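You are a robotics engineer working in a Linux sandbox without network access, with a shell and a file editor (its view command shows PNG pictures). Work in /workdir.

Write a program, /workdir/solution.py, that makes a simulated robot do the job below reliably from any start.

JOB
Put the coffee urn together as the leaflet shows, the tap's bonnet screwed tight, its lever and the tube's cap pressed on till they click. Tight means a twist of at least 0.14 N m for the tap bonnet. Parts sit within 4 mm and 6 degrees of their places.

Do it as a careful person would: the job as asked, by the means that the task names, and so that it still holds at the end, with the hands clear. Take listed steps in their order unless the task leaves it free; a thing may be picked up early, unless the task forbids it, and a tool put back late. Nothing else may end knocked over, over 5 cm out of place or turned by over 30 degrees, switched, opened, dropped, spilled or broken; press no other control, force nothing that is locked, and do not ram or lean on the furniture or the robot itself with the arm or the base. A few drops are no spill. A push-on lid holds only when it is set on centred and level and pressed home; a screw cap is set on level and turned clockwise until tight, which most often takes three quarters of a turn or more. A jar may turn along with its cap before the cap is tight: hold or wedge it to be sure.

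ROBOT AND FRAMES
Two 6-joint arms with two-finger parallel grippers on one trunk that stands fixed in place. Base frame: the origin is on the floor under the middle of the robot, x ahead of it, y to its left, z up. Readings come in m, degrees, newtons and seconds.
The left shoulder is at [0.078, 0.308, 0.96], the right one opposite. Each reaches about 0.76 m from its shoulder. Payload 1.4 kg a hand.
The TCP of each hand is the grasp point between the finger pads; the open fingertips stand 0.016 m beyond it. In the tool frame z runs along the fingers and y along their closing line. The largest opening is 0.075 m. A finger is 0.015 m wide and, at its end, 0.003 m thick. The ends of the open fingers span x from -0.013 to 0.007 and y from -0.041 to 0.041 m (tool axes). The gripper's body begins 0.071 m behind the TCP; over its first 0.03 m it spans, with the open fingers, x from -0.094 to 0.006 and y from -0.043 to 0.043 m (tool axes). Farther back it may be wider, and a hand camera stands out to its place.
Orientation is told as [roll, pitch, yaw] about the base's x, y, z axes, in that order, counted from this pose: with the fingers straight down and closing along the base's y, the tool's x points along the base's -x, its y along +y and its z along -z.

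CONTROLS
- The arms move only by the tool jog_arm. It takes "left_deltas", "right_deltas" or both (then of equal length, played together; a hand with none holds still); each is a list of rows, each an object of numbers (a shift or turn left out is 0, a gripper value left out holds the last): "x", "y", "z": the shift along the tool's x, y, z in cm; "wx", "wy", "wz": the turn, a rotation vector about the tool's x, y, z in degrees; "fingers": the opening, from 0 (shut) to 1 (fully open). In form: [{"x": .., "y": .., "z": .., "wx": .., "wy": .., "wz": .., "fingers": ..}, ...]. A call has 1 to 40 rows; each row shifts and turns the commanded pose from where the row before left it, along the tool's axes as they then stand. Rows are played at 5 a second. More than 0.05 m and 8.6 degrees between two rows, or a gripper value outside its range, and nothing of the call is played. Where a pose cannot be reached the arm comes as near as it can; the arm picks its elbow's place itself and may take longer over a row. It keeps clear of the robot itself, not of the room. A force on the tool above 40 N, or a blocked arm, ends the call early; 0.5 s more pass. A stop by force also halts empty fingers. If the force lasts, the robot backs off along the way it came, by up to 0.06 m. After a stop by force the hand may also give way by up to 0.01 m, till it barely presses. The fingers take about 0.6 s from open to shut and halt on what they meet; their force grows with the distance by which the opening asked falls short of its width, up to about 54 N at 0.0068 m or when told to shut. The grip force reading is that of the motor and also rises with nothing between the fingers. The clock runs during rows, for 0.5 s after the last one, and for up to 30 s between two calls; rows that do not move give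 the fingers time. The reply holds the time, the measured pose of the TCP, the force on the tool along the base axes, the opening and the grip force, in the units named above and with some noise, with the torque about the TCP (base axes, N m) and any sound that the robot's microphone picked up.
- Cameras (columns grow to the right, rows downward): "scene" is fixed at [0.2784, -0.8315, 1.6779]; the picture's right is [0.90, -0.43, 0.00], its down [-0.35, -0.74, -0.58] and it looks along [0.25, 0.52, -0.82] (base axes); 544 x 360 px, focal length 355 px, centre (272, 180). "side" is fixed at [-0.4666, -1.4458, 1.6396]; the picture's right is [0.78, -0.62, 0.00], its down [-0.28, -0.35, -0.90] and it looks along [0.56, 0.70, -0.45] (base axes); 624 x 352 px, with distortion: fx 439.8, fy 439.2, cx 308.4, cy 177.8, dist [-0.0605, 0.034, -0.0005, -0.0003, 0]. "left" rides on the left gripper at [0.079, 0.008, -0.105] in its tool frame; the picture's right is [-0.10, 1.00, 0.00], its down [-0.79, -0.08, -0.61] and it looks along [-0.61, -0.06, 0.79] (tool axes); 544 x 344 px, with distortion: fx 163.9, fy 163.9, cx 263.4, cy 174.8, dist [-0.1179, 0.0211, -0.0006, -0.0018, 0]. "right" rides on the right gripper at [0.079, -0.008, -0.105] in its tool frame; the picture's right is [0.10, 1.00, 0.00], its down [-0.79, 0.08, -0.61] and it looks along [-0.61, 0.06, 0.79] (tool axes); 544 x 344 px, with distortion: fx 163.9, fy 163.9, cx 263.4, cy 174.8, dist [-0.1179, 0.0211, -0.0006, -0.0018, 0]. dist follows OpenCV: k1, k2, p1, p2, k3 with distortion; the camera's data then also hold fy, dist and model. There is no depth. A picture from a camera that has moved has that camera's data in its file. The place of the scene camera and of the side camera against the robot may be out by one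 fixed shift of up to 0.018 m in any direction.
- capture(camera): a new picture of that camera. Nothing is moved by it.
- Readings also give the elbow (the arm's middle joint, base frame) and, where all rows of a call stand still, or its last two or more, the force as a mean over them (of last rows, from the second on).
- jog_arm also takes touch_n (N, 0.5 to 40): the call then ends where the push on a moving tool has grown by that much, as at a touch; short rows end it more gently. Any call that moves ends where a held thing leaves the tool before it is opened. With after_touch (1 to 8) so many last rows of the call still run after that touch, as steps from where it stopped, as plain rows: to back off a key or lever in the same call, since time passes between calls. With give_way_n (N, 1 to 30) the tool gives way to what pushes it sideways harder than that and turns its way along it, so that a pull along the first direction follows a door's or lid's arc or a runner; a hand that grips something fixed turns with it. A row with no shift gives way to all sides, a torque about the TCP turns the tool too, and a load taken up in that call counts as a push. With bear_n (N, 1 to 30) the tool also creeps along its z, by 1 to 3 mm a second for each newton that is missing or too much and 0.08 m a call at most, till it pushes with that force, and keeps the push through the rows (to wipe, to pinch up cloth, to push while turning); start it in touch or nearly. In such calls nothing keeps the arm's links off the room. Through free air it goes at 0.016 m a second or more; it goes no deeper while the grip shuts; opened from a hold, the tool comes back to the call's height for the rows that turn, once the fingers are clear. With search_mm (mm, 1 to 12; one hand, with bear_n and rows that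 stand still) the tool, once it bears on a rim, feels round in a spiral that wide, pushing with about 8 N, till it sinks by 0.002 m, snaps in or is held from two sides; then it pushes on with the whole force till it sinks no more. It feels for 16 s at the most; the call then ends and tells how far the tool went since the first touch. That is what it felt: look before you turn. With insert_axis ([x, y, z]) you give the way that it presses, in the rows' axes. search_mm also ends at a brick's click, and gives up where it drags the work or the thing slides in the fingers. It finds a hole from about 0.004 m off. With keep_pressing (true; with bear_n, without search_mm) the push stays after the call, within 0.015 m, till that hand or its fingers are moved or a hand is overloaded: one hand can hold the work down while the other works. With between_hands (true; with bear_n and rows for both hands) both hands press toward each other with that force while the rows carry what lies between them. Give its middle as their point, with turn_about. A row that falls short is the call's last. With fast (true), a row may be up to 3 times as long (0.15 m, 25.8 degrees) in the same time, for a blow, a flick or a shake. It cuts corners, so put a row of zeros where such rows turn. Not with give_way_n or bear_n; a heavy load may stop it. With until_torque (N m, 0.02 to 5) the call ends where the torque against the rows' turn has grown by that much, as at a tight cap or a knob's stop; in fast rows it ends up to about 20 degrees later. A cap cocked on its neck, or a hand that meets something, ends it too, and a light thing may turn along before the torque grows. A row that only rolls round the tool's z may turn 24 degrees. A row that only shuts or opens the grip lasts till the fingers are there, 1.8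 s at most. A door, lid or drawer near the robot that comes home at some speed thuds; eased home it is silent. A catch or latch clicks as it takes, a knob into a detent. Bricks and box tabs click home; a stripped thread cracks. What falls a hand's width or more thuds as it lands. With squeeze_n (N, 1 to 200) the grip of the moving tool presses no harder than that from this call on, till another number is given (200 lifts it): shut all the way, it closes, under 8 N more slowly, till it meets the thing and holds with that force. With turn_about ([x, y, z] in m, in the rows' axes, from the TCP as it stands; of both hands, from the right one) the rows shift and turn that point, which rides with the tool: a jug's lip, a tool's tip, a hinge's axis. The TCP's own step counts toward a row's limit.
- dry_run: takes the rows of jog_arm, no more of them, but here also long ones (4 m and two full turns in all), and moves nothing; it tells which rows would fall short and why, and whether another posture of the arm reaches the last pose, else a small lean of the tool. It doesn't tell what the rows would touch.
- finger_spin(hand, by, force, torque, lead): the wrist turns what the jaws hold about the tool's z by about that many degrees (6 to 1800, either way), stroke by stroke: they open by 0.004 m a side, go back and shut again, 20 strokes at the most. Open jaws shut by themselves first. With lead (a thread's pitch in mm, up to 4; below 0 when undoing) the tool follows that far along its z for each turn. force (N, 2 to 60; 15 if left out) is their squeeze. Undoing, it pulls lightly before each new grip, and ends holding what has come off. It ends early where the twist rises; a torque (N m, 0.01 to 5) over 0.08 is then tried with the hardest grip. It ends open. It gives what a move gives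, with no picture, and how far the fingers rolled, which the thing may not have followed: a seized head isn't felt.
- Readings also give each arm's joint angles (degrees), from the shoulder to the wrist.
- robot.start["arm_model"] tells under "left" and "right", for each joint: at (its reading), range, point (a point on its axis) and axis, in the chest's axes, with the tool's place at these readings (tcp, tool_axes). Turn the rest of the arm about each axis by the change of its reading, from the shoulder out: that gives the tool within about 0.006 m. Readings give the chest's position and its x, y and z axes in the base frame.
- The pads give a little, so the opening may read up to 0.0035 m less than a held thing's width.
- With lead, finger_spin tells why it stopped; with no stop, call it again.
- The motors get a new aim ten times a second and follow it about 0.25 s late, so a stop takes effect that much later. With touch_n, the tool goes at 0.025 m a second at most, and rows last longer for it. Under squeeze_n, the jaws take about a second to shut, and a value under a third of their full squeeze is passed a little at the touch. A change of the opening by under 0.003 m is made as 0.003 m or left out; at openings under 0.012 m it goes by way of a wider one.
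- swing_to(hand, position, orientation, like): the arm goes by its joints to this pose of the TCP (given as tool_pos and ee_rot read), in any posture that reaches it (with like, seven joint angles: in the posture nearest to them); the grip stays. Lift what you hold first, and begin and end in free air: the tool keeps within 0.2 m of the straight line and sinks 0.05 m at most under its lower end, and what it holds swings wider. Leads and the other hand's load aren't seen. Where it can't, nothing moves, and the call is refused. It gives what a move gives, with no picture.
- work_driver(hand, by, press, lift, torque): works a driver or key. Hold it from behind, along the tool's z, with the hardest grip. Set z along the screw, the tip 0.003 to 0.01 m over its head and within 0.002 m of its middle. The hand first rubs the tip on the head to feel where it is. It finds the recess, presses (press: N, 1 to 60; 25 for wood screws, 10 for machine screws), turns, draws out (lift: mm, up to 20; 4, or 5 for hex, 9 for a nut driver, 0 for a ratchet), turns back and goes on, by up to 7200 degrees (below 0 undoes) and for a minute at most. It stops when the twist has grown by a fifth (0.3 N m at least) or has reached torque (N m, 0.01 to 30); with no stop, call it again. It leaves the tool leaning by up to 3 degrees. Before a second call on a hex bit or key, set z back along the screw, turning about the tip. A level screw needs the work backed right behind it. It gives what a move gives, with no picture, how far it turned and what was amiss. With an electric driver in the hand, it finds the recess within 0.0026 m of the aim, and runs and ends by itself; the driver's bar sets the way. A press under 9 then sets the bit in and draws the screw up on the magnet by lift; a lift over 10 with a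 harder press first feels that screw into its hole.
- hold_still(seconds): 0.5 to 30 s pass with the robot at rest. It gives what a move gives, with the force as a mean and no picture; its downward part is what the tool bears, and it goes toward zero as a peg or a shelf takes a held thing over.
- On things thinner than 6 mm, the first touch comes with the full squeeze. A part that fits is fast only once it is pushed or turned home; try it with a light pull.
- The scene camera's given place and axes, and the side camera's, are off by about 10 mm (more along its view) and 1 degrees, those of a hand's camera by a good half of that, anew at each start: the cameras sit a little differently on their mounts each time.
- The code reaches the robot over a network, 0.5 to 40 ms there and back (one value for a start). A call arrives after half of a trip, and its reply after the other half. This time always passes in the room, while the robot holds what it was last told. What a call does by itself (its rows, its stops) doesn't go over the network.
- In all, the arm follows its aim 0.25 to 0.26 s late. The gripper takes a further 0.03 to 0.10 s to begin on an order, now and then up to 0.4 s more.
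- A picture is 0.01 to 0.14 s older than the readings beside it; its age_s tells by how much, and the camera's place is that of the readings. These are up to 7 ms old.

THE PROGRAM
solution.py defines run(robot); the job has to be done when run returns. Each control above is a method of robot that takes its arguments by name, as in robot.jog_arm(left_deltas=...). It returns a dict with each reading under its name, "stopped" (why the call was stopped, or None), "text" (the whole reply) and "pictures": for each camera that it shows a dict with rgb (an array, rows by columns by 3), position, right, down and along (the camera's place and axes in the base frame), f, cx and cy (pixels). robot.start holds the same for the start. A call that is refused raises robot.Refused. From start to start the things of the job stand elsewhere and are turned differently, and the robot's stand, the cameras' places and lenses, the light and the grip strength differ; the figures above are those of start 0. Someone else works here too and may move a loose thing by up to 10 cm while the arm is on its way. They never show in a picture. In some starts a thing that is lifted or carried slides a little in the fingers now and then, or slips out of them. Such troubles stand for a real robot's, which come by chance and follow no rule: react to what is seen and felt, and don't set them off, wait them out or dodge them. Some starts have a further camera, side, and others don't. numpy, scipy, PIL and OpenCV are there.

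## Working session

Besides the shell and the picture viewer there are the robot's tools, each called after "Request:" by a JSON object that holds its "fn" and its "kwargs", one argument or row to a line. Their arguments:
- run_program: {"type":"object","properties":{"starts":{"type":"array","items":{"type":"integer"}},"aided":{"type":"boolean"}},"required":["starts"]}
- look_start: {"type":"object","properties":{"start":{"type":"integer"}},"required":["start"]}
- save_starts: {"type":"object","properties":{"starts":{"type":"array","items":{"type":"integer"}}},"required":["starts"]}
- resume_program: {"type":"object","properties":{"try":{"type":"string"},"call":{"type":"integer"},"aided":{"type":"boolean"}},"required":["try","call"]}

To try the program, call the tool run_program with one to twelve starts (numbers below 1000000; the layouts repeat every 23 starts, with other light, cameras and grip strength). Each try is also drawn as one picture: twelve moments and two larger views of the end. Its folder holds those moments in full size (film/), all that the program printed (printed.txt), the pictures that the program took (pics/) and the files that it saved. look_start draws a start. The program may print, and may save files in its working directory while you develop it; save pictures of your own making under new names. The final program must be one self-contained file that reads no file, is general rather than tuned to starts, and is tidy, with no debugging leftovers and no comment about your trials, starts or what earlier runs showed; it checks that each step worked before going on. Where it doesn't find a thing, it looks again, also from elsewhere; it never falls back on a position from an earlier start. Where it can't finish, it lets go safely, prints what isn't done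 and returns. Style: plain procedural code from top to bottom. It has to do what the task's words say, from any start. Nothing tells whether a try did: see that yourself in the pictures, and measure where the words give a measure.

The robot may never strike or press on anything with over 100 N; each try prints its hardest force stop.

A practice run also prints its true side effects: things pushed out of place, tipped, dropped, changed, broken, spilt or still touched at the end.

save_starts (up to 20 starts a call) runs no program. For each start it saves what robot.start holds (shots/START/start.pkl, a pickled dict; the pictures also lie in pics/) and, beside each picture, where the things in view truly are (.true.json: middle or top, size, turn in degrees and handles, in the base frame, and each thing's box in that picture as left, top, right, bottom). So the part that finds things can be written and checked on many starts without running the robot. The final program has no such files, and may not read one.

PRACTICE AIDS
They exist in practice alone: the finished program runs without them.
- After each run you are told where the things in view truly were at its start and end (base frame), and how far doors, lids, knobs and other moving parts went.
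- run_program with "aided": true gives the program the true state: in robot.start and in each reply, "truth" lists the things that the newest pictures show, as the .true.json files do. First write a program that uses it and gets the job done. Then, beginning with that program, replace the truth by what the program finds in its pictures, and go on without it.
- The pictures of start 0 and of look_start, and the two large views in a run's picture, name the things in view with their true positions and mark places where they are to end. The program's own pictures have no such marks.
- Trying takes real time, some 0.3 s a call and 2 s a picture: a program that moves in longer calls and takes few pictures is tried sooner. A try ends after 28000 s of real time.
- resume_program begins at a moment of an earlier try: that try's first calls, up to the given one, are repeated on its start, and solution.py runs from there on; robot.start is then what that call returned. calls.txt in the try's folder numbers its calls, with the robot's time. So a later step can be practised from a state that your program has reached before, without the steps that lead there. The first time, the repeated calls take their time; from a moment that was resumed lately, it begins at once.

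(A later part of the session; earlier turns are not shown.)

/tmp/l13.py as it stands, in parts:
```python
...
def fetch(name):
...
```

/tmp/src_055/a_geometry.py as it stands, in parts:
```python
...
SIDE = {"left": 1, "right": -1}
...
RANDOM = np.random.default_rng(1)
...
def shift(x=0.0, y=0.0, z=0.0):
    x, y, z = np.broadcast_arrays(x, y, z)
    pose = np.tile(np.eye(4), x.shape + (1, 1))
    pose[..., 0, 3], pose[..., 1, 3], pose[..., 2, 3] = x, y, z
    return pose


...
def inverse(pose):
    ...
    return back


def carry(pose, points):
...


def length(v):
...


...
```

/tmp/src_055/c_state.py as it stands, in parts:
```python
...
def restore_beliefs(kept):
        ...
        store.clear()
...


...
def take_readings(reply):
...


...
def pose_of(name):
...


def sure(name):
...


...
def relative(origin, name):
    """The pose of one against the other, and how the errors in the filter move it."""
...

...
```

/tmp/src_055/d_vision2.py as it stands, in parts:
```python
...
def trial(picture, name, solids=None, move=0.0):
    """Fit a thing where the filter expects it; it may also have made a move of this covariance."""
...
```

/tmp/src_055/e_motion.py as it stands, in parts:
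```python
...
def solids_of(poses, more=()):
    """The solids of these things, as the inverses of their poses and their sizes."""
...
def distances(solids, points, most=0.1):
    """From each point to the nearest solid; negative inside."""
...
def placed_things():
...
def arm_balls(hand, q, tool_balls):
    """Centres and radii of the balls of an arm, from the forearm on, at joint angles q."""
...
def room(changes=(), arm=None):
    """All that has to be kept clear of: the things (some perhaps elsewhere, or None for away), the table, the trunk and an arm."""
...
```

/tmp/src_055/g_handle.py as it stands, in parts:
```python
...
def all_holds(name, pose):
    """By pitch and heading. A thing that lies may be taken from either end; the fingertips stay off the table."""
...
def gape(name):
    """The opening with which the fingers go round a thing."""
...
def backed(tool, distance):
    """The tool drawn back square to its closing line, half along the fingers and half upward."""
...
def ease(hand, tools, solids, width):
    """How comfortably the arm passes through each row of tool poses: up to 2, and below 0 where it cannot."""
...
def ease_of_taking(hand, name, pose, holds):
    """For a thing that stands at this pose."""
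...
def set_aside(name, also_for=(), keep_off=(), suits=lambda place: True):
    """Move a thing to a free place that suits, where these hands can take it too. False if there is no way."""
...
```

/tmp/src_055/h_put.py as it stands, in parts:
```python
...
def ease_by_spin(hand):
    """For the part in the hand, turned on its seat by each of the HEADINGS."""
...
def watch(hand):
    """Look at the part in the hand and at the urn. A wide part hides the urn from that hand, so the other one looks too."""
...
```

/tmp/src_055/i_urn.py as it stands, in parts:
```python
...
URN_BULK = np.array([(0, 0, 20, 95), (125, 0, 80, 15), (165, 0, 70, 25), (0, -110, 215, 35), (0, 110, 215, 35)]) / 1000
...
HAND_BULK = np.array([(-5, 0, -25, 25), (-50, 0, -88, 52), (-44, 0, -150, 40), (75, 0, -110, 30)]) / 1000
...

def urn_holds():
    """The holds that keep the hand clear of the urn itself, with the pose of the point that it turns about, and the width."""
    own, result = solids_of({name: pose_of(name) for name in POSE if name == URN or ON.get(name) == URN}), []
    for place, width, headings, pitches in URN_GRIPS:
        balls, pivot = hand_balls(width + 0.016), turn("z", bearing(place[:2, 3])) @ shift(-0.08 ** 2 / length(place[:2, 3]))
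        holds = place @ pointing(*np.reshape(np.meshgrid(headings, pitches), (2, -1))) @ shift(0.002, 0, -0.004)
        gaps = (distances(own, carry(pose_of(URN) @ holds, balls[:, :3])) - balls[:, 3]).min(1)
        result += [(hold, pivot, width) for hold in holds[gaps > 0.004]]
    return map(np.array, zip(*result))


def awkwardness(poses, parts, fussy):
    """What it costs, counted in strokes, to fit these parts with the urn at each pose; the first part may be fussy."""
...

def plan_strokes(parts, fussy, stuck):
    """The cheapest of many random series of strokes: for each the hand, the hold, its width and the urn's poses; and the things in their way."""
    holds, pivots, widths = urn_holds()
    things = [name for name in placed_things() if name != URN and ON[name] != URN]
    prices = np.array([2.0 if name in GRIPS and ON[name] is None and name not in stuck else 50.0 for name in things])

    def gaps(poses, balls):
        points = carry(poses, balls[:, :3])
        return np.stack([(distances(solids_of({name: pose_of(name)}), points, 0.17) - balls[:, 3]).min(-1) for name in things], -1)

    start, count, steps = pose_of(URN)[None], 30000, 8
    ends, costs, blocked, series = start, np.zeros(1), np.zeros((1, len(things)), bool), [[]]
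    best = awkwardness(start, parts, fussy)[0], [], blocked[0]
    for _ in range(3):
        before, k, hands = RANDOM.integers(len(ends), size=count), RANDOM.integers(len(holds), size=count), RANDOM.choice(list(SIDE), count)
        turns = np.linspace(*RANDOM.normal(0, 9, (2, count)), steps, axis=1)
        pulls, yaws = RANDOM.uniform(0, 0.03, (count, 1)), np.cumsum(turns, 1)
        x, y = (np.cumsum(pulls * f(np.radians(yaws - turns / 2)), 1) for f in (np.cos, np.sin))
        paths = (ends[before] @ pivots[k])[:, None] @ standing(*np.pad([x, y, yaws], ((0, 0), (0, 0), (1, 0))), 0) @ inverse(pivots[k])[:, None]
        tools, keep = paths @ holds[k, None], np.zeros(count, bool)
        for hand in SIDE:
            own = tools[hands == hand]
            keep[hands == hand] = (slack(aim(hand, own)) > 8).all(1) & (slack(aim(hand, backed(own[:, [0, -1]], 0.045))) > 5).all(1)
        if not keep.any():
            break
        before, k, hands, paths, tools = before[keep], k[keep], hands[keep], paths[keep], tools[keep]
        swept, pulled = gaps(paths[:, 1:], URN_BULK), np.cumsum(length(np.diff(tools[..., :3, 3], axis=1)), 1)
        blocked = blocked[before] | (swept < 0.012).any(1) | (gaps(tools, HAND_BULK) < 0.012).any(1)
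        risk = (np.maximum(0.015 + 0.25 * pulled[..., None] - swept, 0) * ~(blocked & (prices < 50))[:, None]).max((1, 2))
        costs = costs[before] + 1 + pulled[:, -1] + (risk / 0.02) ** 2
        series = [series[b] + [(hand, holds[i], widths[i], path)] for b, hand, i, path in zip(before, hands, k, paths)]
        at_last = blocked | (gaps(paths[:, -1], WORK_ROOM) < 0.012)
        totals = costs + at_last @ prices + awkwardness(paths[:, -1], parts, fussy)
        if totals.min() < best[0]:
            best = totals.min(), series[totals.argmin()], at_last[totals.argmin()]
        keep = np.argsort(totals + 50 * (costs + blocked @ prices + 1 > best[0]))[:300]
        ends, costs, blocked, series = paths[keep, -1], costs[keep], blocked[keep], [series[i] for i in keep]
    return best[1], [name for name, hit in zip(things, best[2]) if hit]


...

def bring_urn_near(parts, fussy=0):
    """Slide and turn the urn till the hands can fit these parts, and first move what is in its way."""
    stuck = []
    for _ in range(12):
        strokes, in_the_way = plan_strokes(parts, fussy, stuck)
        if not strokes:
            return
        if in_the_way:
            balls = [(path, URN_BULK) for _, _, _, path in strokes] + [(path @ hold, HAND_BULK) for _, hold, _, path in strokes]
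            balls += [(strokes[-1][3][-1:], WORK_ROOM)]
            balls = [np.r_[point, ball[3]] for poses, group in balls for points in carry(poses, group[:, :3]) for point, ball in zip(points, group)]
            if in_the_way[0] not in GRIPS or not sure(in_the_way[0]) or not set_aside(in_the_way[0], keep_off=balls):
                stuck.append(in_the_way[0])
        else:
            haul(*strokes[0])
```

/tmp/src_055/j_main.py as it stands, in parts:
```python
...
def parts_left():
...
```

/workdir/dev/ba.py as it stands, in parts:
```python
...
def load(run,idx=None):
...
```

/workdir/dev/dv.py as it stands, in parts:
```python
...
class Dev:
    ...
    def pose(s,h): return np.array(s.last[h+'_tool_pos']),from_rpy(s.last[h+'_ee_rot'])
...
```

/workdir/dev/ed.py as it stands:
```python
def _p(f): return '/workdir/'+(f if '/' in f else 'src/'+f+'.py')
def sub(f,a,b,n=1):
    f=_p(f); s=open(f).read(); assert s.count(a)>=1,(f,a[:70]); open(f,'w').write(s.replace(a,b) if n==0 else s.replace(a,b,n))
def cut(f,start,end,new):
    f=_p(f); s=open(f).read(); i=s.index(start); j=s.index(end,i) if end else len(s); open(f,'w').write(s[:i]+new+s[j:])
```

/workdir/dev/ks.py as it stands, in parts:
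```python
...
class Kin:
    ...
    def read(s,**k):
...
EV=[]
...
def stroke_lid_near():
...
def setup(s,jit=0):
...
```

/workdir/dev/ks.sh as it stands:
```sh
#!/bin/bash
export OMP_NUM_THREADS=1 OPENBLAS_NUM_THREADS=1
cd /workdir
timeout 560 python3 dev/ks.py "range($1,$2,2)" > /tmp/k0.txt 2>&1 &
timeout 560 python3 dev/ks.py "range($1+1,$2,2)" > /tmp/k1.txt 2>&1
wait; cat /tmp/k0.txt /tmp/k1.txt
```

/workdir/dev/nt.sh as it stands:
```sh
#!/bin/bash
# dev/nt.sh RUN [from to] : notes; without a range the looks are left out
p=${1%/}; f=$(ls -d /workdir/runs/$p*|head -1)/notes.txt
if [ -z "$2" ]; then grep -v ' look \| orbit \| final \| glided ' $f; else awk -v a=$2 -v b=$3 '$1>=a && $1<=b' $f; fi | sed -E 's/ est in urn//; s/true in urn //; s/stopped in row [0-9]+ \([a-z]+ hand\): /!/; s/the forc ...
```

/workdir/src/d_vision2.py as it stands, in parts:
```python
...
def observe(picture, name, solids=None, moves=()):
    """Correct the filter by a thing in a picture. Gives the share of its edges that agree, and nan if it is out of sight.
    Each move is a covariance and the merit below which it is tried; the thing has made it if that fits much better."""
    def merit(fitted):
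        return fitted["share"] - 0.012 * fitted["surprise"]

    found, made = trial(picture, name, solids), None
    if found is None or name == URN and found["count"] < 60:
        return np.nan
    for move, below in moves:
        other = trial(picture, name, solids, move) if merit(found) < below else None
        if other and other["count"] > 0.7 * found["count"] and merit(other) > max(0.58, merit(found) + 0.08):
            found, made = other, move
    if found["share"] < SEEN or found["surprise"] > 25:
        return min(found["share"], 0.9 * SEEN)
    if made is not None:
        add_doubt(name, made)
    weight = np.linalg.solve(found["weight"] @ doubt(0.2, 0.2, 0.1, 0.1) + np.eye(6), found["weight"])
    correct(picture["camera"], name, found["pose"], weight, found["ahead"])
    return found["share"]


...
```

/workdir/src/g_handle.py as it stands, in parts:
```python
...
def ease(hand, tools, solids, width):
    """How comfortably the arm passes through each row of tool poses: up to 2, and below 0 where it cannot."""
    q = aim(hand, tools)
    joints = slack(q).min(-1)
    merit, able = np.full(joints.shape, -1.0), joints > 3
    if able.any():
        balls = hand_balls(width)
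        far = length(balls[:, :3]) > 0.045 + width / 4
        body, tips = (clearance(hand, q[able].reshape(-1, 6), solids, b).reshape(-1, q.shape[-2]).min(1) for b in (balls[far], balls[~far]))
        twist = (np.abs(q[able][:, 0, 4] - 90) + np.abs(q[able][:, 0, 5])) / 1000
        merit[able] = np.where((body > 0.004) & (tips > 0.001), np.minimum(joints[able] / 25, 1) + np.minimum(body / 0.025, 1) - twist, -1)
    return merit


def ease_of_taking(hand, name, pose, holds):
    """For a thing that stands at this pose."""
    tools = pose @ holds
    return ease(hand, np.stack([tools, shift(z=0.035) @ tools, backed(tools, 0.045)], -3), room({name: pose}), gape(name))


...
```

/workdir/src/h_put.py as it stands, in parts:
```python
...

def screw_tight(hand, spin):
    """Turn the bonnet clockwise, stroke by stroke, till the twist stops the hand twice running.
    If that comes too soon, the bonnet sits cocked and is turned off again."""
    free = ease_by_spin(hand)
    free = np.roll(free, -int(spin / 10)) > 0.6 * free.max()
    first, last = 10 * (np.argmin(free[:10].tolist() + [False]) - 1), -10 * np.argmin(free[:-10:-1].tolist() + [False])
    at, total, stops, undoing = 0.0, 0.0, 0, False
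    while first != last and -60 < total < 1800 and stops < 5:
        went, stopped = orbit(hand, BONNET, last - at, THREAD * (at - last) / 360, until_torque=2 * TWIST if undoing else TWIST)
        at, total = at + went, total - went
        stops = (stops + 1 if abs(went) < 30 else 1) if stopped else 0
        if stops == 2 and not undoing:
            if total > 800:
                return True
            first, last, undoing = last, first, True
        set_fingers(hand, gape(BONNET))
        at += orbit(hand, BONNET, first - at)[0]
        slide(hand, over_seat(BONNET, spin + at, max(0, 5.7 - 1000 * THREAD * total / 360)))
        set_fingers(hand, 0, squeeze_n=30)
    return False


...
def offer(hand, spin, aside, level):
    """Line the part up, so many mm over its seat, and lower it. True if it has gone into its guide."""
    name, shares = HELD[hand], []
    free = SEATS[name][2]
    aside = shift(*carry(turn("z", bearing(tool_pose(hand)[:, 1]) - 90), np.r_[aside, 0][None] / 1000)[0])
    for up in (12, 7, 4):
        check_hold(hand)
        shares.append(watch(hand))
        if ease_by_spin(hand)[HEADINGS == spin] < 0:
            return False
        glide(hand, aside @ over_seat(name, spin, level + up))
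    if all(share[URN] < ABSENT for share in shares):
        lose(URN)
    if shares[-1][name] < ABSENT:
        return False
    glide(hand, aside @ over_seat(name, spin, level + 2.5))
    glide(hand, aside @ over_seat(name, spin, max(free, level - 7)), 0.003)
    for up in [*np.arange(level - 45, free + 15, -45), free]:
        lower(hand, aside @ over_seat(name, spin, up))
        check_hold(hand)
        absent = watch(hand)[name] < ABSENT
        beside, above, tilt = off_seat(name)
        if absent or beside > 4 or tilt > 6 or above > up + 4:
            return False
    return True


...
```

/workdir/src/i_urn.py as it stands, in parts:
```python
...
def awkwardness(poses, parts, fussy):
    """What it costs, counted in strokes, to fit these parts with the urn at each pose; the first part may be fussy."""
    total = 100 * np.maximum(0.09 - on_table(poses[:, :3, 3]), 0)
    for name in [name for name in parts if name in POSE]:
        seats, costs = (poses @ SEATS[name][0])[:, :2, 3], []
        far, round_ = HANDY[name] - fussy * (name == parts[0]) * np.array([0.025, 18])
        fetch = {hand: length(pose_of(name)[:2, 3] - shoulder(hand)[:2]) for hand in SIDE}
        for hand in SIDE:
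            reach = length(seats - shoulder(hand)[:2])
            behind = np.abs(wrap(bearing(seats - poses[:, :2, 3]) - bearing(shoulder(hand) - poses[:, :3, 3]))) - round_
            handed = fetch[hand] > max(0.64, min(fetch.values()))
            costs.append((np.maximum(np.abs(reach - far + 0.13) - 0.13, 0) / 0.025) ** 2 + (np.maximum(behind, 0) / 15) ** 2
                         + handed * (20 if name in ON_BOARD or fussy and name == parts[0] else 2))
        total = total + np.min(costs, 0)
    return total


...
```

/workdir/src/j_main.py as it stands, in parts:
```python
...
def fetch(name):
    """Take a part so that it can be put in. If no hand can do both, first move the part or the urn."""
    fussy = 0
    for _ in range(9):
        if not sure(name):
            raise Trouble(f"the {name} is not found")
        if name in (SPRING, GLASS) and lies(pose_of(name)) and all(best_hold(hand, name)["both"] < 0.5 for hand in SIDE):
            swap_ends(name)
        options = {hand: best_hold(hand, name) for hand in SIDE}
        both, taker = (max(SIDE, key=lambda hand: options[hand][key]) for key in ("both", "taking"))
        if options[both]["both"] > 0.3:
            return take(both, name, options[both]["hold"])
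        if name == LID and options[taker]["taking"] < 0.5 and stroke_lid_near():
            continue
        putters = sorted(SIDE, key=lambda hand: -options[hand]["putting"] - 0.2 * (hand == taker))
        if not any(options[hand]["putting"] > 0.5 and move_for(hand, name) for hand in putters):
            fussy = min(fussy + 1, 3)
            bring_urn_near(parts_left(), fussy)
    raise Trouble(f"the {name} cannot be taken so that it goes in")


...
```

```bash
cd /workdir && cat > /tmp/e1.py <<'EOF'
exec(open('/workdir/dev/ed.py').read())
sub('g_handle','''def ease_of_taking(hand, name, pose, holds):
    """For a thing that stands at this pose."""
    tools = pose @ holds
    return ease(hand, np.stack([tools, shift(z=0.035) @ tools, backed(tools, 0.045)], -3), room({name: pose}), gape(name))
''','''def ease_of_taking(hand, name, pose, holds, away=()):
    """For a thing that stands at this pose, perhaps with some others thought away."""
    tools, solids = pose @ holds, room({name: pose, **dict.fromkeys(away)})
    return ease(hand, np.stack([tools, shift(z=0.035) @ tools, backed(tools, 0.045)], -3), solids, gape(name))
''')
sub('i_urn','''def urn_holds():
    """The holds that keep the hand clear of the urn itself, with the pose of the point that it turns about, and the width."""
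    own, result = solids_of({name: pose_of(name) for name in POSE if name == URN or ON.get(name) == URN}), []
''','''def urn_as_built():
    return {name: pose_of(name) for name in POSE if URN in (name, ON.get(name))}


def urn_holds():
    """The holds that keep the hand clear of the urn itself, with the pose of the point that it turns about, and the width."""
    own, result = solids_of(urn_as_built()), []
''')
sub('i_urn','''def plan_strokes(parts, fussy, stuck):
    """The cheapest of many random series of strokes: for each the hand, the hold, its width and the urn's poses; and the things in their way."""
    holds, pivots, widths = urn_holds()
    things = [name for name in placed_things() if name != URN and ON[name] != URN]
''','''def plan_strokes(cost_at, stuck):
    """The cheapest of many random series of strokes: for each the hand, the hold, its width and the urn's poses; and the things in their way."""
    holds, pivots, widths = urn_holds()
    things = [name for name in placed_things() if name not in urn_as_built()]
''')
sub('i_urn','''    best = awkwardness(start, parts, fussy)[0], [], blocked[0]
''','''    best, least = (cost_at(start)[0], [], blocked[0]), np.minimum(gaps(start, URN_BULK) - 0.001, 0.012)
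''')
sub('i_urn','(swept < 0.012).any(1)','(swept < least).any(1)')
sub('i_urn','np.maximum(0.015 + 0.25 * pulled[..., None] - swept, 0)','np.maximum(least + 0.003 + 0.25 * pulled[..., None] - swept, 0)')
sub('i_urn','awkwardness(paths[:, -1], parts, fussy)','cost_at(paths[:, -1])')
cut('i_urn','def bring_urn_near','        if not strokes:','''def move_urn(cost_at, stuck):
    """Slide and turn the urn to a pose of low cost, and first move what is in its way, unless that is stuck."""
    for _ in range(12):
        strokes, in_the_way = plan_strokes(cost_at, stuck)
''')
open('/workdir/src/i_urn.py','a').write('''

def bring_urn_near(parts, fussy=0):
    move_urn(lambda poses: awkwardness(poses, parts, fussy), [])


def ways_to_take(name, away):
    """For a few holds on a part that would be free with these things away: the balls that the arm fills."""
    holds, ways = all_holds(name, pose_of(name)).reshape(-1, 4, 4), []
    for hand in SIDE:
        merit = ease_of_taking(hand, name, pose_of(name), holds, away)
        for hold in RANDOM.permutation(holds[merit > max(0.5, 0.7 * merit.max())])[:6]:
            ways.append(np.column_stack(arm_balls(hand, aim(hand, pose_of(name) @ hold), HAND_BULK)))
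    return np.array(ways)


def crowding(poses, ways):
    """What it costs that the urn, at each pose, stands too close to all these ways of the arm."""
    gaps = distances(solids_of(urn_as_built()), carry((pose_of(URN) @ inverse(poses))[:, None], ways[..., :3])) - ways[..., 3]
    return 600 * np.maximum(0.025 - gaps.min(2).max(1), 0)


def make_room(parts):
    """Move something that keeps the hands from the first of these parts: a loose thing near it, or else the urn. False if that is no help."""
    name = parts[0]
    loose = [other for other in GRIPS if other != name and sure(other) and ON[other] is None]
    loose.sort(key=lambda other: length(relative(name, other)[0][:3, 3]))
    for k, other in enumerate(loose):
        ways = ways_to_take(name, loose[:k + 1])
        if len(ways):
            if set_aside(other, keep_off=ways[0]):
                return True
            break
    for away in ([], loose):
        ways = ways_to_take(name, away + list(urn_as_built()))
        if len(ways):
            move_urn(lambda poses: awkwardness(poses, parts, 0) + crowding(poses, ways), [name])
            return True
    return False
''')
sub('j_main','''        if name == LID and options[taker]["taking"] < 0.5 and stroke_lid_near():
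            continue
''','''        if options[taker]["taking"] < 0.5 and (name == LID and stroke_lid_near() or make_room(parts_left())):
            continue
''')
EOF
python3 /tmp/e1.py; grep -n "^def carry" -A4 src/a_geometry.py
cat > dev/kmr.py <<'EOF'
# make_room on saved cases of parts that cannot be taken
import sys,collections
args=sys.argv[1:]; __name__='x'
exec(open('/workdir/dev/ks.py').read())
CASES=sum([pickle.load(open('/tmp/mv_%s.pkl'%t,'rb'))[1] for t in 'ab'],[])
print(collections.Counter((c[1],tuple(c[2])) for c in CASES)) if len(args)<1 else None
sel=[c for c in CASES if c[1] in eval(args[0])] if args else []
for s,name,why,b in sel[eval(args[1])] if args else []:
    begin=_begin; robot=setup(s,1); b[3]['robot']=robot; restore_beliefs(b); take_readings(robot.read()); t0=time.time()
    try: fetch(name); res='ok'
    except Exception as e: res='FAIL %r'%e; print([(f.name,f.lineno) for f in traceback.extract_tb(e.__traceback__)][1:])
    print(s,name,why,res,'%.0fs cpu'%(time.time()-t0),' '.join(EV),flush=True)
EOF
KIN=1 python3 dev/kmr.py 2>&1 | cut -c1-1500
```

```text
57:def carry(pose, points):
58-    return points @ np.swapaxes(pose[..., :3, :3], -1, -2) + pose[..., None, :3, 3]
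59-
60-
61-def length(v):
Counter({('urn lid', ()): 67, ('tube cap', ('urn',)): 7, ('tap bonnet', ('urn', 'board')): 7, ('tap bonnet', ('urn',)): 4, ('tube cap', ('urn', 'stem')): 3, ('tube cap', ('urn', 'basket')): 3, ('coffee basket', ()): 3, ('pump stem', ('urn',)): 2, ('tube cap', ('urn', 'board')): 1, ('tube cap', ('urn', 'stem', 'basket')): 1})
```

```bash
cd /workdir && export OMP_NUM_THREADS=1 OPENBLAS_NUM_THREADS=1; (timeout 560 python3 dev/kmr.py "(CAP,BONNET,STEM,BASKET)" "slice(0,None,2)" > /tmp/k0.txt 2>&1 & timeout 560 python3 dev/kmr.py "(CAP,BONNET,STEM,BASKET)" "slice(1,None,2)" > /tmp/k1.txt 2>&1; wait); cat /tmp/k0.txt /tmp/k1.txt | cut -c1-260
```

```text
6 tube cap ['urn'] ok 5s cpu R:bask25 (down 0.48 -0.38) R:urn57 (handle 0.61 -0.20 155) R:cap30
10 tube cap ['urn', 'stem'] ok 0s cpu R:stem15 (down 0.38 -0.38) R:cap52
20 tube cap ['urn', 'basket'] ok 0s cpu R:bask35 (down 0.66 -0.34) R:cap52
20 tube cap ['urn', 'stem'] ok 0s cpu R:stem20 (down 0.50 -0.34) R:cap50
20 tube cap ['urn', 'stem', 'basket'] ok 0s cpu R:bask30 (down 0.50 -0.32) R:cap25
5 tap bonnet ['urn', 'board'] ok 7s cpu R:cap35 (down 0.44 -0.22) L:urn57 (handle 0.45 0.01 138) L:bonn30
5 tap bonnet ['urn', 'board'] ok 5s cpu L:urn50 (tap 0.51 0.07 82) L:bonn40
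5 tap bonnet ['urn', 'board'] ok 8s cpu R:bask25 (down 0.48 -0.20) L:urn75 (handle 0.52 0.02 146) L:bonn40
5 tap bonnet ['urn', 'board'] ok 7s cpu R:bask25 (down 0.48 -0.18) L:urn40 (tap 0.51 0.07 75) L:bonn45
5 tap bonnet ['urn'] ok 8s cpu R:bask25 (down 0.46 -0.22) L:urn80 (handle 0.53 0.02 158) L:bonn30
7 tube cap ['urn'] ok 4s cpu R:urn57 (handle 0.55 -0.05 -160) R:cap50
7 pump stem ['urn'] ok 4s cpu R:urn62 (handle 0.52 0.02 -162) R:stem40
19 tap bonnet ['urn'] ok 6s cpu R:urn71 (handle 0.55 -0.07 116) L:bonn30
[('fetch', 39)]
19 coffee basket [] FAIL Trouble('the coffee basket cannot be taken so that it goes in') 14s cpu L:urn70 (handle 0.54 -0.05 92) R:urn71 (handle 0.51 -0.04 85)
21 tube cap ['urn'] ok 6s cpu R:urn69 (handle 0.54 -0.13 -175) L:urn48 (handle 0.52 -0.08 -166) R:cap40
21 tube cap ['urn'] ok 6s cpu R:urn69 (handle 0.57 -0.10 -152) L:urn71 (handle 0.55 -0.05 -152) R:cap35
8 tube cap ['urn', 'board'] ok 6s cpu L:urn44 (handle 0.52 -0.02 126) R:urn57 (handle 0.52 -0.07 162) R:cap30
16 tube cap ['urn'] ok 4s cpu L:urn57 (handle 0.53 0.03 -164) R:cap40
20 tube cap ['urn', 'stem'] ok 0s cpu R:cap50
20 tube cap ['urn', 'basket'] ok 3s cpu L:urn45 (handle 0.50 0.03 -145) R:cap30
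20 tube cap ['urn', 'basket'] ok 4s cpu L:urn62 (handle 0.50 0.05 -154) R:cap30
5 tap bonnet ['urn', 'board'] ok 7s cpu R:bask25 (down 0.48 -0.20) L:urn57 (handle 0.52 0.02 148) L:bonn30
5 tap bonnet ['urn'] ok 7s cpu L:urn30 (tap 0.49 0.08 103) L:urn57 (handle 0.50 0.03 152) L:bonn35
5 tap bonnet ['urn', 'board'] ok 8s cpu R:bask25 (down 0.48 -0.20) R:urn71 (handle 0.53 0.02 158) L:bonn30
   OUT OF REACH left [ 62.9565      nan      nan      nan 143.6203   3.7412]
[('fetch', 33), ('make_room', 156), ('move_urn', 119), ('haul', 44), ('haul', 102), ('slide', 195), ('jog', 156), ('call', 11), ('call', 68), ('jog_arm', 22)]
5 tap bonnet ['urn', 'board'] FAIL RuntimeError() 5s cpu R:bask25 (down 0.48 -0.18) L:urn57
7 tube cap ['urn'] ok 4s cpu R:urn57 (handle 0.55 -0.04 -157) R:cap35
7 pump stem ['urn'] ok 4s cpu L:urn48 (handle 0.52 0.02 -163) R:stem40
9 tap bonnet ['urn'] ok 7s cpu R:urn69 (handle 0.59 -0.11 -175) R:bonn40
[('fetch', 39)]
19 coffee basket [] FAIL Trouble('the coffee basket cannot be taken so that it goes in') 13s cpu R:urn80 (handle 0.54 -0.05 97) R:urn80 (handle 0.51 -0.06 103)
[('fetch', 39)]
19 coffee basket [] FAIL Trouble('the coffee basket cannot be taken so that it goes in') 14s cpu L:urn75 (handle 0.54 -0.05 93) L:urn75 (handle 0.51 -0.04 84)
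21 tube cap ['urn'] ok 6s cpu R:urn44 (handle 0.55 -0.15 -179) L:urn48 (handle 0.53 -0.09 -161) R:cap40
```

```bash
cd /workdir && sed -n 228,250p runs/055_start120*/calls.txt | cut -c1-230; W=200 dev/nt.sh 056_start120 2>&1 | grep -i "orbit\|TAKEN" | head -20 | cut -c1-160
```

```text
228 333.9 s jog_arm
229 335.2 s jog_arm
230 336.1 s jog_arm
231 337.5 s jog_arm
232 338.8 s jog_arm
233 339.8 s jog_arm
234 341.1 s jog_arm
235 342.0 s jog_arm
236 343.6 s jog_arm
237 344.9 s jog_arm
238 345.8 s jog_arm
239 347.2 s jog_arm
240 348.1 s jog_arm
241 349.7 s jog_arm
242 351.0 s jog_arm
243 351.9 s jog_arm
244 353.3 s jog_arm
245 354.2 s jog_arm
246 355.8 s jog_arm
247 357.1 s jog_arm
248 358.0 s jog_arm
249 359.4 s jog_arm
250 360.3 s jog_arm
69 136s TAKEN left pitch 30  plunger [302.9 262.4 56.3] tilt 0.3 | [300.8 264.2] z [55. 109.] tilt 0 yaw 96 F [0.4, -0.5, -0.6] w 7.7 
101 174s TAKEN left pitch 30  spring [245.8 260.6 56.5] tilt 0.3 | [245. 258.2] z [55. 71.] tilt 0 yaw 97 F [1.9, -1.3, -0.5] w 15.4 
185 308s TAKEN left pitch 45  bonnet [158.9 84.1 31.5] tilt 6.6 | [159. 83.1] z [32. 51.] tilt 0 yaw -109 F [0.6, -0.3, -1.1] w 42.2 
283 472s TAKEN left pitch 35  lever [188.5 252.4 57.1] tilt 0.1 | [188.1 253.3] z [56. 108.] tilt 0 yaw 96 F [0.5, 0.4, -1.0] w 19.8 
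319 514s TAKEN left pitch 53  tube [132.4 244.3 37.9] tilt 0.3 | [132.4 244.3] z [38. 213.] tilt 0 yaw 96 F [0.6, 0.5, -1.0] w 10.8 
358 562s TAKEN left pitch 35 tube cap [-112.8 213.7 33.9] tilt 0.0 | [-111.6 211.8] z [32. 57.] tilt 0 yaw -150 F [0.1, 0.1, -1.7] w 28.8 
396 605s TAKEN left pitch 45  stem [28.2 179.7 31.3] tilt 0.1 | [28.6 179.6] z [31. 221.] tilt 0 yaw 51 F [0.4, 0.1, -0.4] w 8.8 
427 646s TAKEN left pitch 50  basket [-223.2 -6.1 28.6] tilt 1.4 | [-223.2 -4.3] z [24. 99.] tilt 2 yaw 1 F [-0.3, -1.3, -2.1] w 16.9 
483 710s TAKEN left pitch 50  basket [-93.9 172.1 30. ] tilt 1.3 | [-93.3 173.4] z [26. 100.] tilt 1 yaw 10 F [1.1, -1.9, -2.6] w 16.9 
524 758s TAKEN right pitch 25 spreader plate [-448.6 49.8 32.9] tilt 0.4 | [-448.3 51.9] z [30. 48.] tilt 0 yaw 101 F [0.6, 0.1, -1.4] w 30.6 
543 785s TAKEN left pitch 45 spreader plate [-112.3 167.4 31.8] tilt 0.2 | [-111.1 167.8] z [29. 47.] tilt 1 yaw 141 F [-0.8, 0.2, -0.5] w 30.6 
577 824s TAKEN left pitch 50   [359.1 -8.3 26.8] tilt 1.3 | [359.3 -8.9] z [22. 76.] tilt 2 yaw -84 F [-0.5, 0.2, -3.3] w 35.2 
```

```bash
cd /workdir && cat > /tmp/e2.py <<'EOF'
exec(open('/workdir/dev/ed.py').read())
# graded shortfall
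sub('g_handle','''    """How comfortably the arm passes through each row of tool poses: up to 2, and below 0 where it cannot."""''',
 '''    """How comfortably the arm passes through each row of tool poses: up to 2, below 0 where its margins are short, and -1 where it has none."""''')
sub('g_handle','joints > 3\n','joints > 0\n')
sub('g_handle','''        merit[able] = np.where((body > 0.004) & (tips > 0.001), np.minimum(joints[able] / 25, 1) + np.minimum(body / 0.025, 1) - twist, -1)
''','''        short = np.clip(np.min([joints[able] / 3, body / 0.004, tips / 0.001], 0), 0, 1) - 1
        merit[able] = np.where(short < 0, short, np.minimum(joints[able] / 25, 1) + np.minimum(body / 0.025, 1) - twist)
''')
sub('h_put','if ease_by_spin(hand)[HEADINGS == spin] < 0:','if ease_by_spin(hand)[HEADINGS == spin] < -0.6:')
sub('h_put','''    free = ease_by_spin(hand)
    free = np.roll(free, -int(spin / 10)) > 0.6 * free.max()
    first, last = 10 * (np.argmin(free[:10].tolist() + [False]) - 1), -10 * np.argmin(free[:-10:-1].tolist() + [False])
''','''    first, last = free_stroke(hand, spin)
''')
sub('h_put','''def screw_tight(''','''def free_stroke(hand, spin):
    """How far the hand can swing round the seat either way from this spin: at ease, unless that makes the stroke very short."""
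    merit = np.roll(ease_by_spin(hand), -int(spin / 10))
    for least in (0.6 * abs(merit.max()), 0.6, 0.4):
        first, last = (way * np.argmin(np.r_[side > least, False]) for way, side in ((10, merit[1:10]), (-10, merit[:-10:-1])))
        if first - last >= 40:
            break
    return first, last


def screw_tight(''')
sub('h_put','absent = watch(hand)[name] < ABSENT\n','absent = watch(hand)[name] < ABSENT and name != PLUNGER   # the plunger hardly shows in its dark bore\n')
sub('i_urn','''                         + handed * (20 if name in ON_BOARD or fussy and name == parts[0] else 2))''',
 '''                         + handed * (20 if name in ON_BOARD or fussy and name == parts[0] else 6 if name == LID else 2))''')
EOF
python3 /tmp/e2.py; W=250 dev/nt.sh 056_start127 2>&1 | grep -n "stem~" | head | cut -c1-250
```

```text
(no output)
```

```bash
cd /workdir && grep -ho " [a-z]*~[0-9.]* [0-9.]*/[0-9]*/[0-9]* " runs/0[45]*/notes.txt | grep -v "{" | sed 's/[~/]/ /g' | awk '{m=$3-0.012*$5; b=int(m*20)/20; c[$1" "b]++} END{for(k in c) print k, c[k]}' | sort | tr '\n' ';' | cut -c1-2000
```

```text
basket 0.7 1;basket 0.75 3;basket 0.8 4;basket 0.85 3;basket 0.9 1;bonnet 0.9 1;lid 0.8 1;lid 0.85 4;lid 0.95 1;plate 0.7 1;plate 0.75 1;plate 0.9 3;spring 0.7 1;spring 0.8 2;spring 0.85 4;spring 0.9 1;spring 0.95 1;stem 0.65 2;stem 0.7 1;stem 0.75 1;stem 0.9 1;urn 0.55 3;urn 0.6 29;urn 0.65 33;urn 0.7 53;urn 0.75 85;urn 0.8 86;urn 0.85 52;urn 0.9 20;
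```

```bash
cd /workdir && grep -n "stem~" runs/056_start127*/notes.txt | head -5 | cut -c1-250; grep -n "TROUBLE" runs/056_start127*/notes.txt | cut -c1-250; grep -h " stem~[0-9.]* 0.[67][0-9]*/[0-9]*/[0-9]* " runs/0[45]*/notes.txt | cut -c1-200 | head
```

```text
5:27 71s look right stem~0.56 0.67/81/1 urn 0.81/232/7 board 1.00/59/0 plunger 0.80/25/0 !spring 0.50/14/1 lever 0.81/26/0 tube 0.99/69/0 bonnet 0.82/11/0 basket 0.89/18/7 lid 0.93/54/0 
181:446 704s look right stem~0.50 0.67/15/0{fw 0.2 up -0.3 sw -3.4} urn 0.64/191/1 board 0.97/66/1 tube 0.72/25/0 cap 0.89/65/3 basket 0.93/14/1 | held err [-0.4  1.   0.2] tilt est 3.4 true 1
7:32 77s TROUBLE the pump stem has slipped out of the right hand ['bring_urn_near', 'set_aside', 'take', 'check_hold'] ['F [-0.3, 0.1, -1.2] w 14.5  ', 'F [1.2, 0.4, -1.6] w 26.0  '] [('pump stem', [0.481, -0.019, 0.835], 0, -73.0)]
111 211s look right stem~0.52 0.74/118/1 !urn 0.85/53/1 basket 0.96/100/7 plate 0.80/20/11 
113 213s look right stem~0.64 0.66/91/0 !urn 1.00/10/1 basket 0.57/166/3 
27 71s look right stem~0.56 0.67/81/1 urn 0.81/232/7 board 1.00/59/0 plunger 0.80/25/0 !spring 0.50/14/1 lever 0.81/26/0 tube 0.99/69/0 bonnet 0.82/11/0 basket 0.89/18/7 lid 0.93/54/0 
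```

```bash
cd /workdir && sed -n 1,12p runs/056_start127*/notes.txt | cut -c1-260; python3 dev/dbg.py 056_start127 "24:28" "(300,0,800,500)" 2 1 2>&1 | tail -1 | cut -c1-200
```

```text
17 25s SURVEY urn est [0.7391 0.1627] -138 true [0.7401 0.164 ] -138 tilt 0 []
20 60s look left urn 0.90/144/1 board 1.00/63/0 plunger 0.71/28/0 spring 0.86/14/0 lever 0.96/25/1 tube 1.00/53/0 bonnet 1.00/20/0 cap 1.00/14/2 stem 0.97/75/0 basket 0.81/47/0 plate 1.00/47/1 lid 1.00/72/0 
21 60s look right urn 0.74/182/1 board 1.00/39/0 plunger 0.67/21/1 spring 0.86/14/0 lever 1.00/25/0 tube 1.00/35/0 bonnet 1.00/13/0 cap 1.00/17/0 stem 0.86/76/0 basket 0.86/57/0 plate 1.00/67/0 lid 0.96/46/1 
25 69s look right stem 1.00/33/1 urn 0.87/186/1 board 1.00/20/1 plunger 0.80/25/0 spring 0.73/11/0 lever 0.94/17/0 tube 1.00/45/1 bonnet 1.00/13/0 lid 0.94/47/0 
27 71s look right stem~0.56 0.67/81/1 urn 0.81/232/7 board 1.00/59/0 plunger 0.80/25/0 !spring 0.50/14/1 lever 0.81/26/0 tube 0.99/69/0 bonnet 0.82/11/0 basket 0.89/18/7 lid 0.93/54/0 
32 77s LET GO pump stem est in urn [328.6 -38.3   1.5] tilt 0.2 | true in urn [315.  -37.4] z [  0. 190.] tilt 0 yaw -25
32 77s TROUBLE the pump stem has slipped out of the right hand ['bring_urn_near', 'set_aside', 'take', 'check_hold'] ['F [-0.3, 0.1, -1.2] w 14.5  ', 'F [1.2, 0.4, -1.6] w 26.0  '] [('pump stem', [0.481, -0.019, 0.835], 0, -73.0)]
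35 83s look left urn 0.88/145/0 board 1.00/65/0 plunger 0.81/27/0 spring 1.00/14/0 lever 0.96/25/0 tube 1.00/53/0 bonnet 1.00/20/0 cap 1.00/14/0 basket 0.77/47/0 plate 1.00/47/0 lid 1.00/72/0 
36 83s look right urn 0.77/186/0 board 1.00/39/0 plunger 0.76/21/0 spring 0.71/14/0 lever 0.96/25/0 tube 1.00/35/0 bonnet 1.00/13/0 cap 1.00/17/0 basket 0.93/57/0 plate 1.00/66/0 lid 0.98/46/0 
63 135s RECOVER pump stem True 0.86(0.478 -0.024 0.835 t0 b40) others ['0.89(0.480 -0.020 0.835 t0 b14)', '0.88(0.478 -0.024 0.835 t0 b25)', '0.88(0.478 -0.024 0.835 t0 b24)'] true ([0.481, -0.019, 0.835], 0, -73.0) 44s
66 146s look right stem 0.95/74/2 urn 0.76/259/0 board 1.00/55/0 plunger 0.68/25/0 spring 0.79/14/0 lever 0.96/25/0 tube 1.00/53/0 bonnet 1.00/14/0 basket 1.00/48/2 lid 0.98/48/0 
68 148s look right stem 0.90/99/1 urn 0.84/192/0 board 1.00/64/0 plunger 0.81/26/0 spring 0.64/14/0 lever 0.92/26/0 tube 1.00/65/0 bonnet 0.92/13/0 basket 0.89/57/2 lid 0.90/61/1 
```

View /workdir/pics/a.png

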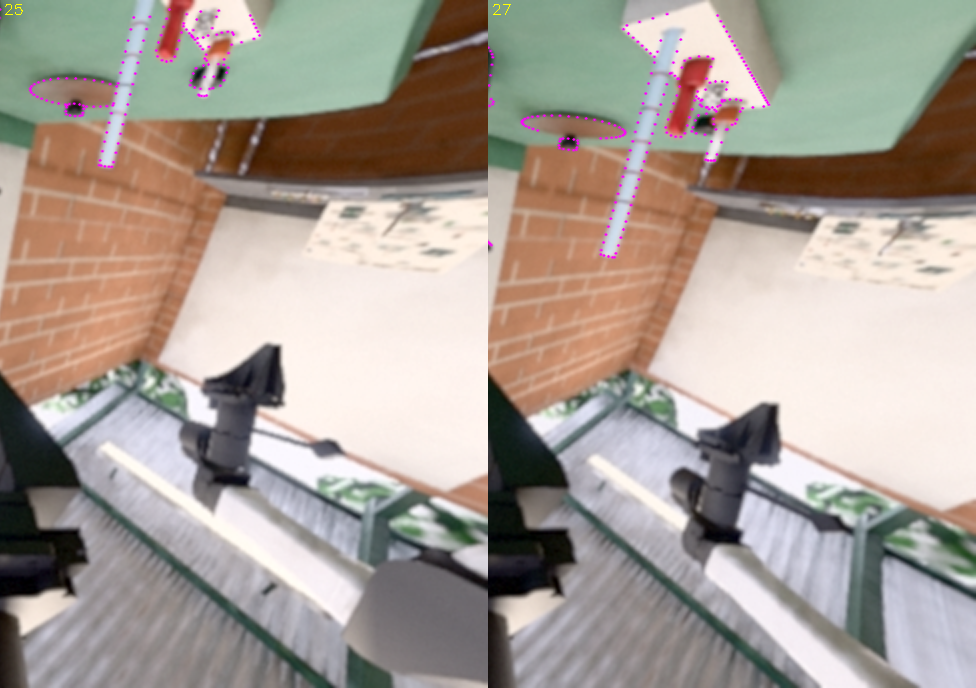

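```bash
cd /workdir && cat > /tmp/e3.py <<'EOF'
exec(open('/workdir/dev/ed.py').read())
sub('d_vision2','''    found, made = trial(picture, name, solids), None
''','''    found, made, least = trial(picture, name, solids), None, 0.72 if name != URN and ON.get(name) is None else 0.58
''')
sub('d_vision2','max(0.58, merit(found) + 0.08)','max(least, merit(found) + 0.08)')
EOF
python3 /tmp/e3.py; dev/ks.sh 0 23 2>&1 | cut -c1-330
```

```text
The urn is put together.
0 ok 491s sim 10s cpu R:stem25 (down 0.48 -0.42) R:urn50 (tap 0.53 -0.12 178) L:plun30 L:spri30 L:bonn35 ..........L:leve52 R:tube50 R:cap45 R:stem30 R:bask45 R:plat35 L:lid60
The urn is put together.
2 ok 526s sim 13s cpu L:cap25 (down 0.54 0.26) L:urn20 (tap 0.56 0.06 -150) R:urn69 (handle 0.54 0.02 171) L:plun35 L:spri30 L:bonn40 ...........L:leve52 R:tube52 L:cap40 R:stem45 R:bask50 R:plat45 L:lid50
The urn is put together.
4 ok 674s sim 18s cpu R:cap35 (down 0.40 0.14) R:stem30 (down 0.42 0.08) L:cap45 (down 0.50 0.28) L:stem20 (down 0.46 0.48) R:bask30 (down 0.46 -0.20) R:urn71 (handle 0.52 -0.00 -28) R:urn62 (handle 0.58 -0.02 36) L:urn70 (handle 0.48 0.02 76) L:plun35 L:spri35 L:bonn45 .......................L:leve35 L:tube50 L:cap30 L:stem30 R
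The urn is put together.
6 ok 515s sim 8s cpu R:urn69 (handle 0.60 -0.03 76) R:urn48 (handle 0.55 -0.02 79) L:plun30 L:spri30 L:bonn50 ...............L:leve35 L:tube52 R:cap45 R:stem45 R:bask50 R:plat45 L:lid52
The urn is put together.
8 ok 493s sim 6s cpu R:urn71 (handle 0.54 0.01 121) L:plun30 L:spri30 L:bonn40 .................L:leve35 R:tube52 L:cap45 R:stem45 R:bask52 R:plat45 L:lid50
The urn is put together.
10 ok 521s sim 12s cpu R:cap5 (down 0.40 -0.40) R:urn40 (tap 0.62 -0.13 -173) R:urn40 (tap 0.50 -0.13 177) L:plun30 L:spri30 L:bonn30 ............L:leve52 R:tube50 R:cap30 R:stem40 R:bask35 R:plat30 L:lid55
The urn is put together.
12 ok 536s sim 12s cpu R:stem80 (down 0.66 -0.38) L:urn70 (tap 0.63 0.03 -129) R:urn40 (tap 0.54 -0.01 -154) L:plun30 L:spri30 L:bonn30 ...........L:leve52 R:tube55 R:cap40 R:stem45 R:bask50 R:plat45 L:lid55
The urn is put together.
14 ok 603s sim 16s cpu L:bonn15 (down 0.58 0.34) L:cap20 (down 0.58 0.44) R:stem30 (down 0.58 -0.44) L:urn48 (handle 0.69 0.21 -118) R:urn70 (tap 0.59 -0.01 -132) R:urn60 (tap 0.52 0.01 179) L:plun35 L:spri30 L:bonn30 ..........L:leve52 R:tube55 L:cap45 R:stem40 R:bask50 R:plat40 L:lid55
The urn is put together.
16 ok 482s sim 8s cpu L:urn70 (tap 0.56 -0.03 154) L:plun30 L:spri30 L:bonn35 ............L:leve35 R:tube52 R:cap30 R:stem50 R:bask52 R:plat45 L:lid55
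The urn is put together.
18 ok 481s sim 8s cpu L:urn60 (tap 0.51 0.05 -176) L:plun35 L:spri30 L:bonn35 ..........L:leve52 R:tube52 R:cap45 R:stem45 R:bask50 L:plat40 L:lid45
The urn is put together.
20 ok 505s sim 9s cpu R:urn44 (handle 0.62 0.04 -126) R:urn60 (tap 0.53 -0.03 -142) L:plun30 L:spri30 R:bonn30 ...........L:leve52 R:tube55 R:cap30 R:stem35 R:bask45 R:plat40 L:lid50
The urn is put together.
22 ok 508s sim 7s cpu R:urn70 (tap 0.54 -0.06 177) L:plun35 L:spri30 R:bonn30 ...........L:leve52 R:tube50 R:cap30 R:stem35 R:bask45 R:plat35 L:lid50 (drawn True) L:lid50 (drawn True) L:lid63
The urn is put together.
1 ok 526s sim 8s cpu R:bonn15 (down 0.48 -0.18) R:urn45 (handle 0.53 0.01 75) L:plun35 L:spri35 L:bonn45 ....................L:leve50 L:tube50 L:cap40 R:stem40 R:bask50 R:plat40 L:lid45
The urn is put together.
3 ok 475s sim 8s cpu R:urn60 (tap 0.55 -0.02 -172) L:plun30 L:spri30 R:bonn30 ..........L:leve52 R:tube52 R:cap45 R:stem40 R:bask50 R:plat40 L:lid52
The urn is put together.
5 ok 507s sim 7s cpu L:urn48 (handle 0.58 0.09 93) L:plun30 L:spri30 L:bonn30 .............L:leve35 L:tube50 L:cap30 L:stem40 L:bask52 R:plat25 (down 0.42 -0.02) L:plat40 L:lid50
The urn is put together.
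7 ok 478s sim 8s cpu L:urn60 (tap 0.54 -0.01 -171) L:plun30 L:spri30 L:bonn35 ..........L:leve52 R:tube63 R:cap35 R:stem40 R:bask50 R:plat40 L:lid50
The urn is put together.
9 ok 523s sim 10s cpu R:urn62 (handle 0.58 0.09 -123) L:urn60 (tap 0.50 0.04 -143) L:plun30 L:spri30 R:bonn45 ............L:leve52 R:tube55 R:cap35 R:stem40 R:bask45 R:plat40 L:lid45
The urn is put together.
11 ok 494s sim 10s cpu R:bonn35 (down 0.52 -0.34) R:urn40 (tap 0.52 -0.08 165) L:plun35 L:spri35 R:bonn30 ...........L:leve52 R:tube50 R:cap30 R:stem30 R:bask45 R:plat35 L:lid63
The urn is put together.
13 ok 511s sim 7s cpu L:urn44 (handle 0.52 0.48 101) L:urn48 (handle 0.52 0.45 129) L:plun20 L:spri35 L:bonn30 .............L:leve10 L:tube40 L:cap30 L:stem30 L:bask40 L:plat50 L:lid40
The urn is put together.
15 ok 569s sim 12s cpu R:bonn25 (down 0.50 -0.40) R:cap35 (down 0.56 -0.34) L:urn57 (handle 0.60 -0.05 59) L:urn44 (handle 0.53 -0.09 123) L:plun30 L:spri30 R:bonn45 ..............L:leve35 L:tube60 R:cap30 R:stem30 R:bask40 R:plat35 L:lid55
The urn is put together.
17 ok 586s sim 15s cpu R:cap20 (down 0.52 -0.38) R:bask30 (down 0.64 -0.40) R:urn62 (handle 0.59 -0.12 -47) L:urn80 (handle 0.55 -0.10 -92) R:urn20 (tap 0.50 -0.10 -159) L:plun30 L:spri30 R:bonn45 ..............L:leve52 R:tube50 R:cap40 R:stem30 R:bask45 R:plat30 L:lid52
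The urn is put together.
19 ok 576s sim 19s cpu R:stem25 (down 0.50 -0.30) R:urn71 (handle 0.59 -0.06 98) L:urn70 (handle 0.56 -0.06 89) L:plun30 L:spri30 R:cap35 (down 0.46 -0.40) R:urn48 (handle 0.52 -0.11 138) L:bonn30 ..........L:leve52 R:tube50 R:cap30 R:stem30 R:bask52 R:plat30 L:lid55
The urn is put together.
21 ok 479s sim 7s cpu R:urn70 (tap 0.54 -0.07 164) L:plun30 L:spri30 L:bonn40 .............L:leve35 R:tube50 R:cap45 R:stem35 R:bask45 R:plat35 L:lid55
```

```bash
cd /workdir && dev/ks.sh 23 105 2>&1 > /tmp/ks_all.txt; grep -c "put together" /tmp/ks_all.txt; grep -v "put together" /tmp/ks_all.txt | grep -v " ok " | sort | uniq -c | cut -c1-200; grep -A1 "Not done" /tmp/ks_all.txt | cut -c1-500
```

```text
81
      1 27 FAIL Trouble('the tap plunger cannot be taken so that it goes in') 92s sim 165s cpu R:cap40 (down 0.62 -0.18) L:stem45 (down 0.50 0.32) L:stem20 (down 0.44 0.08) L:stem20 (down 0.50 0.32)
      1 Setback: the tap plunger cannot be taken so that it goes in
      1 [('report', 36), ('attempt', 148), ('next_step', 61), ('fetch', 39)]
```

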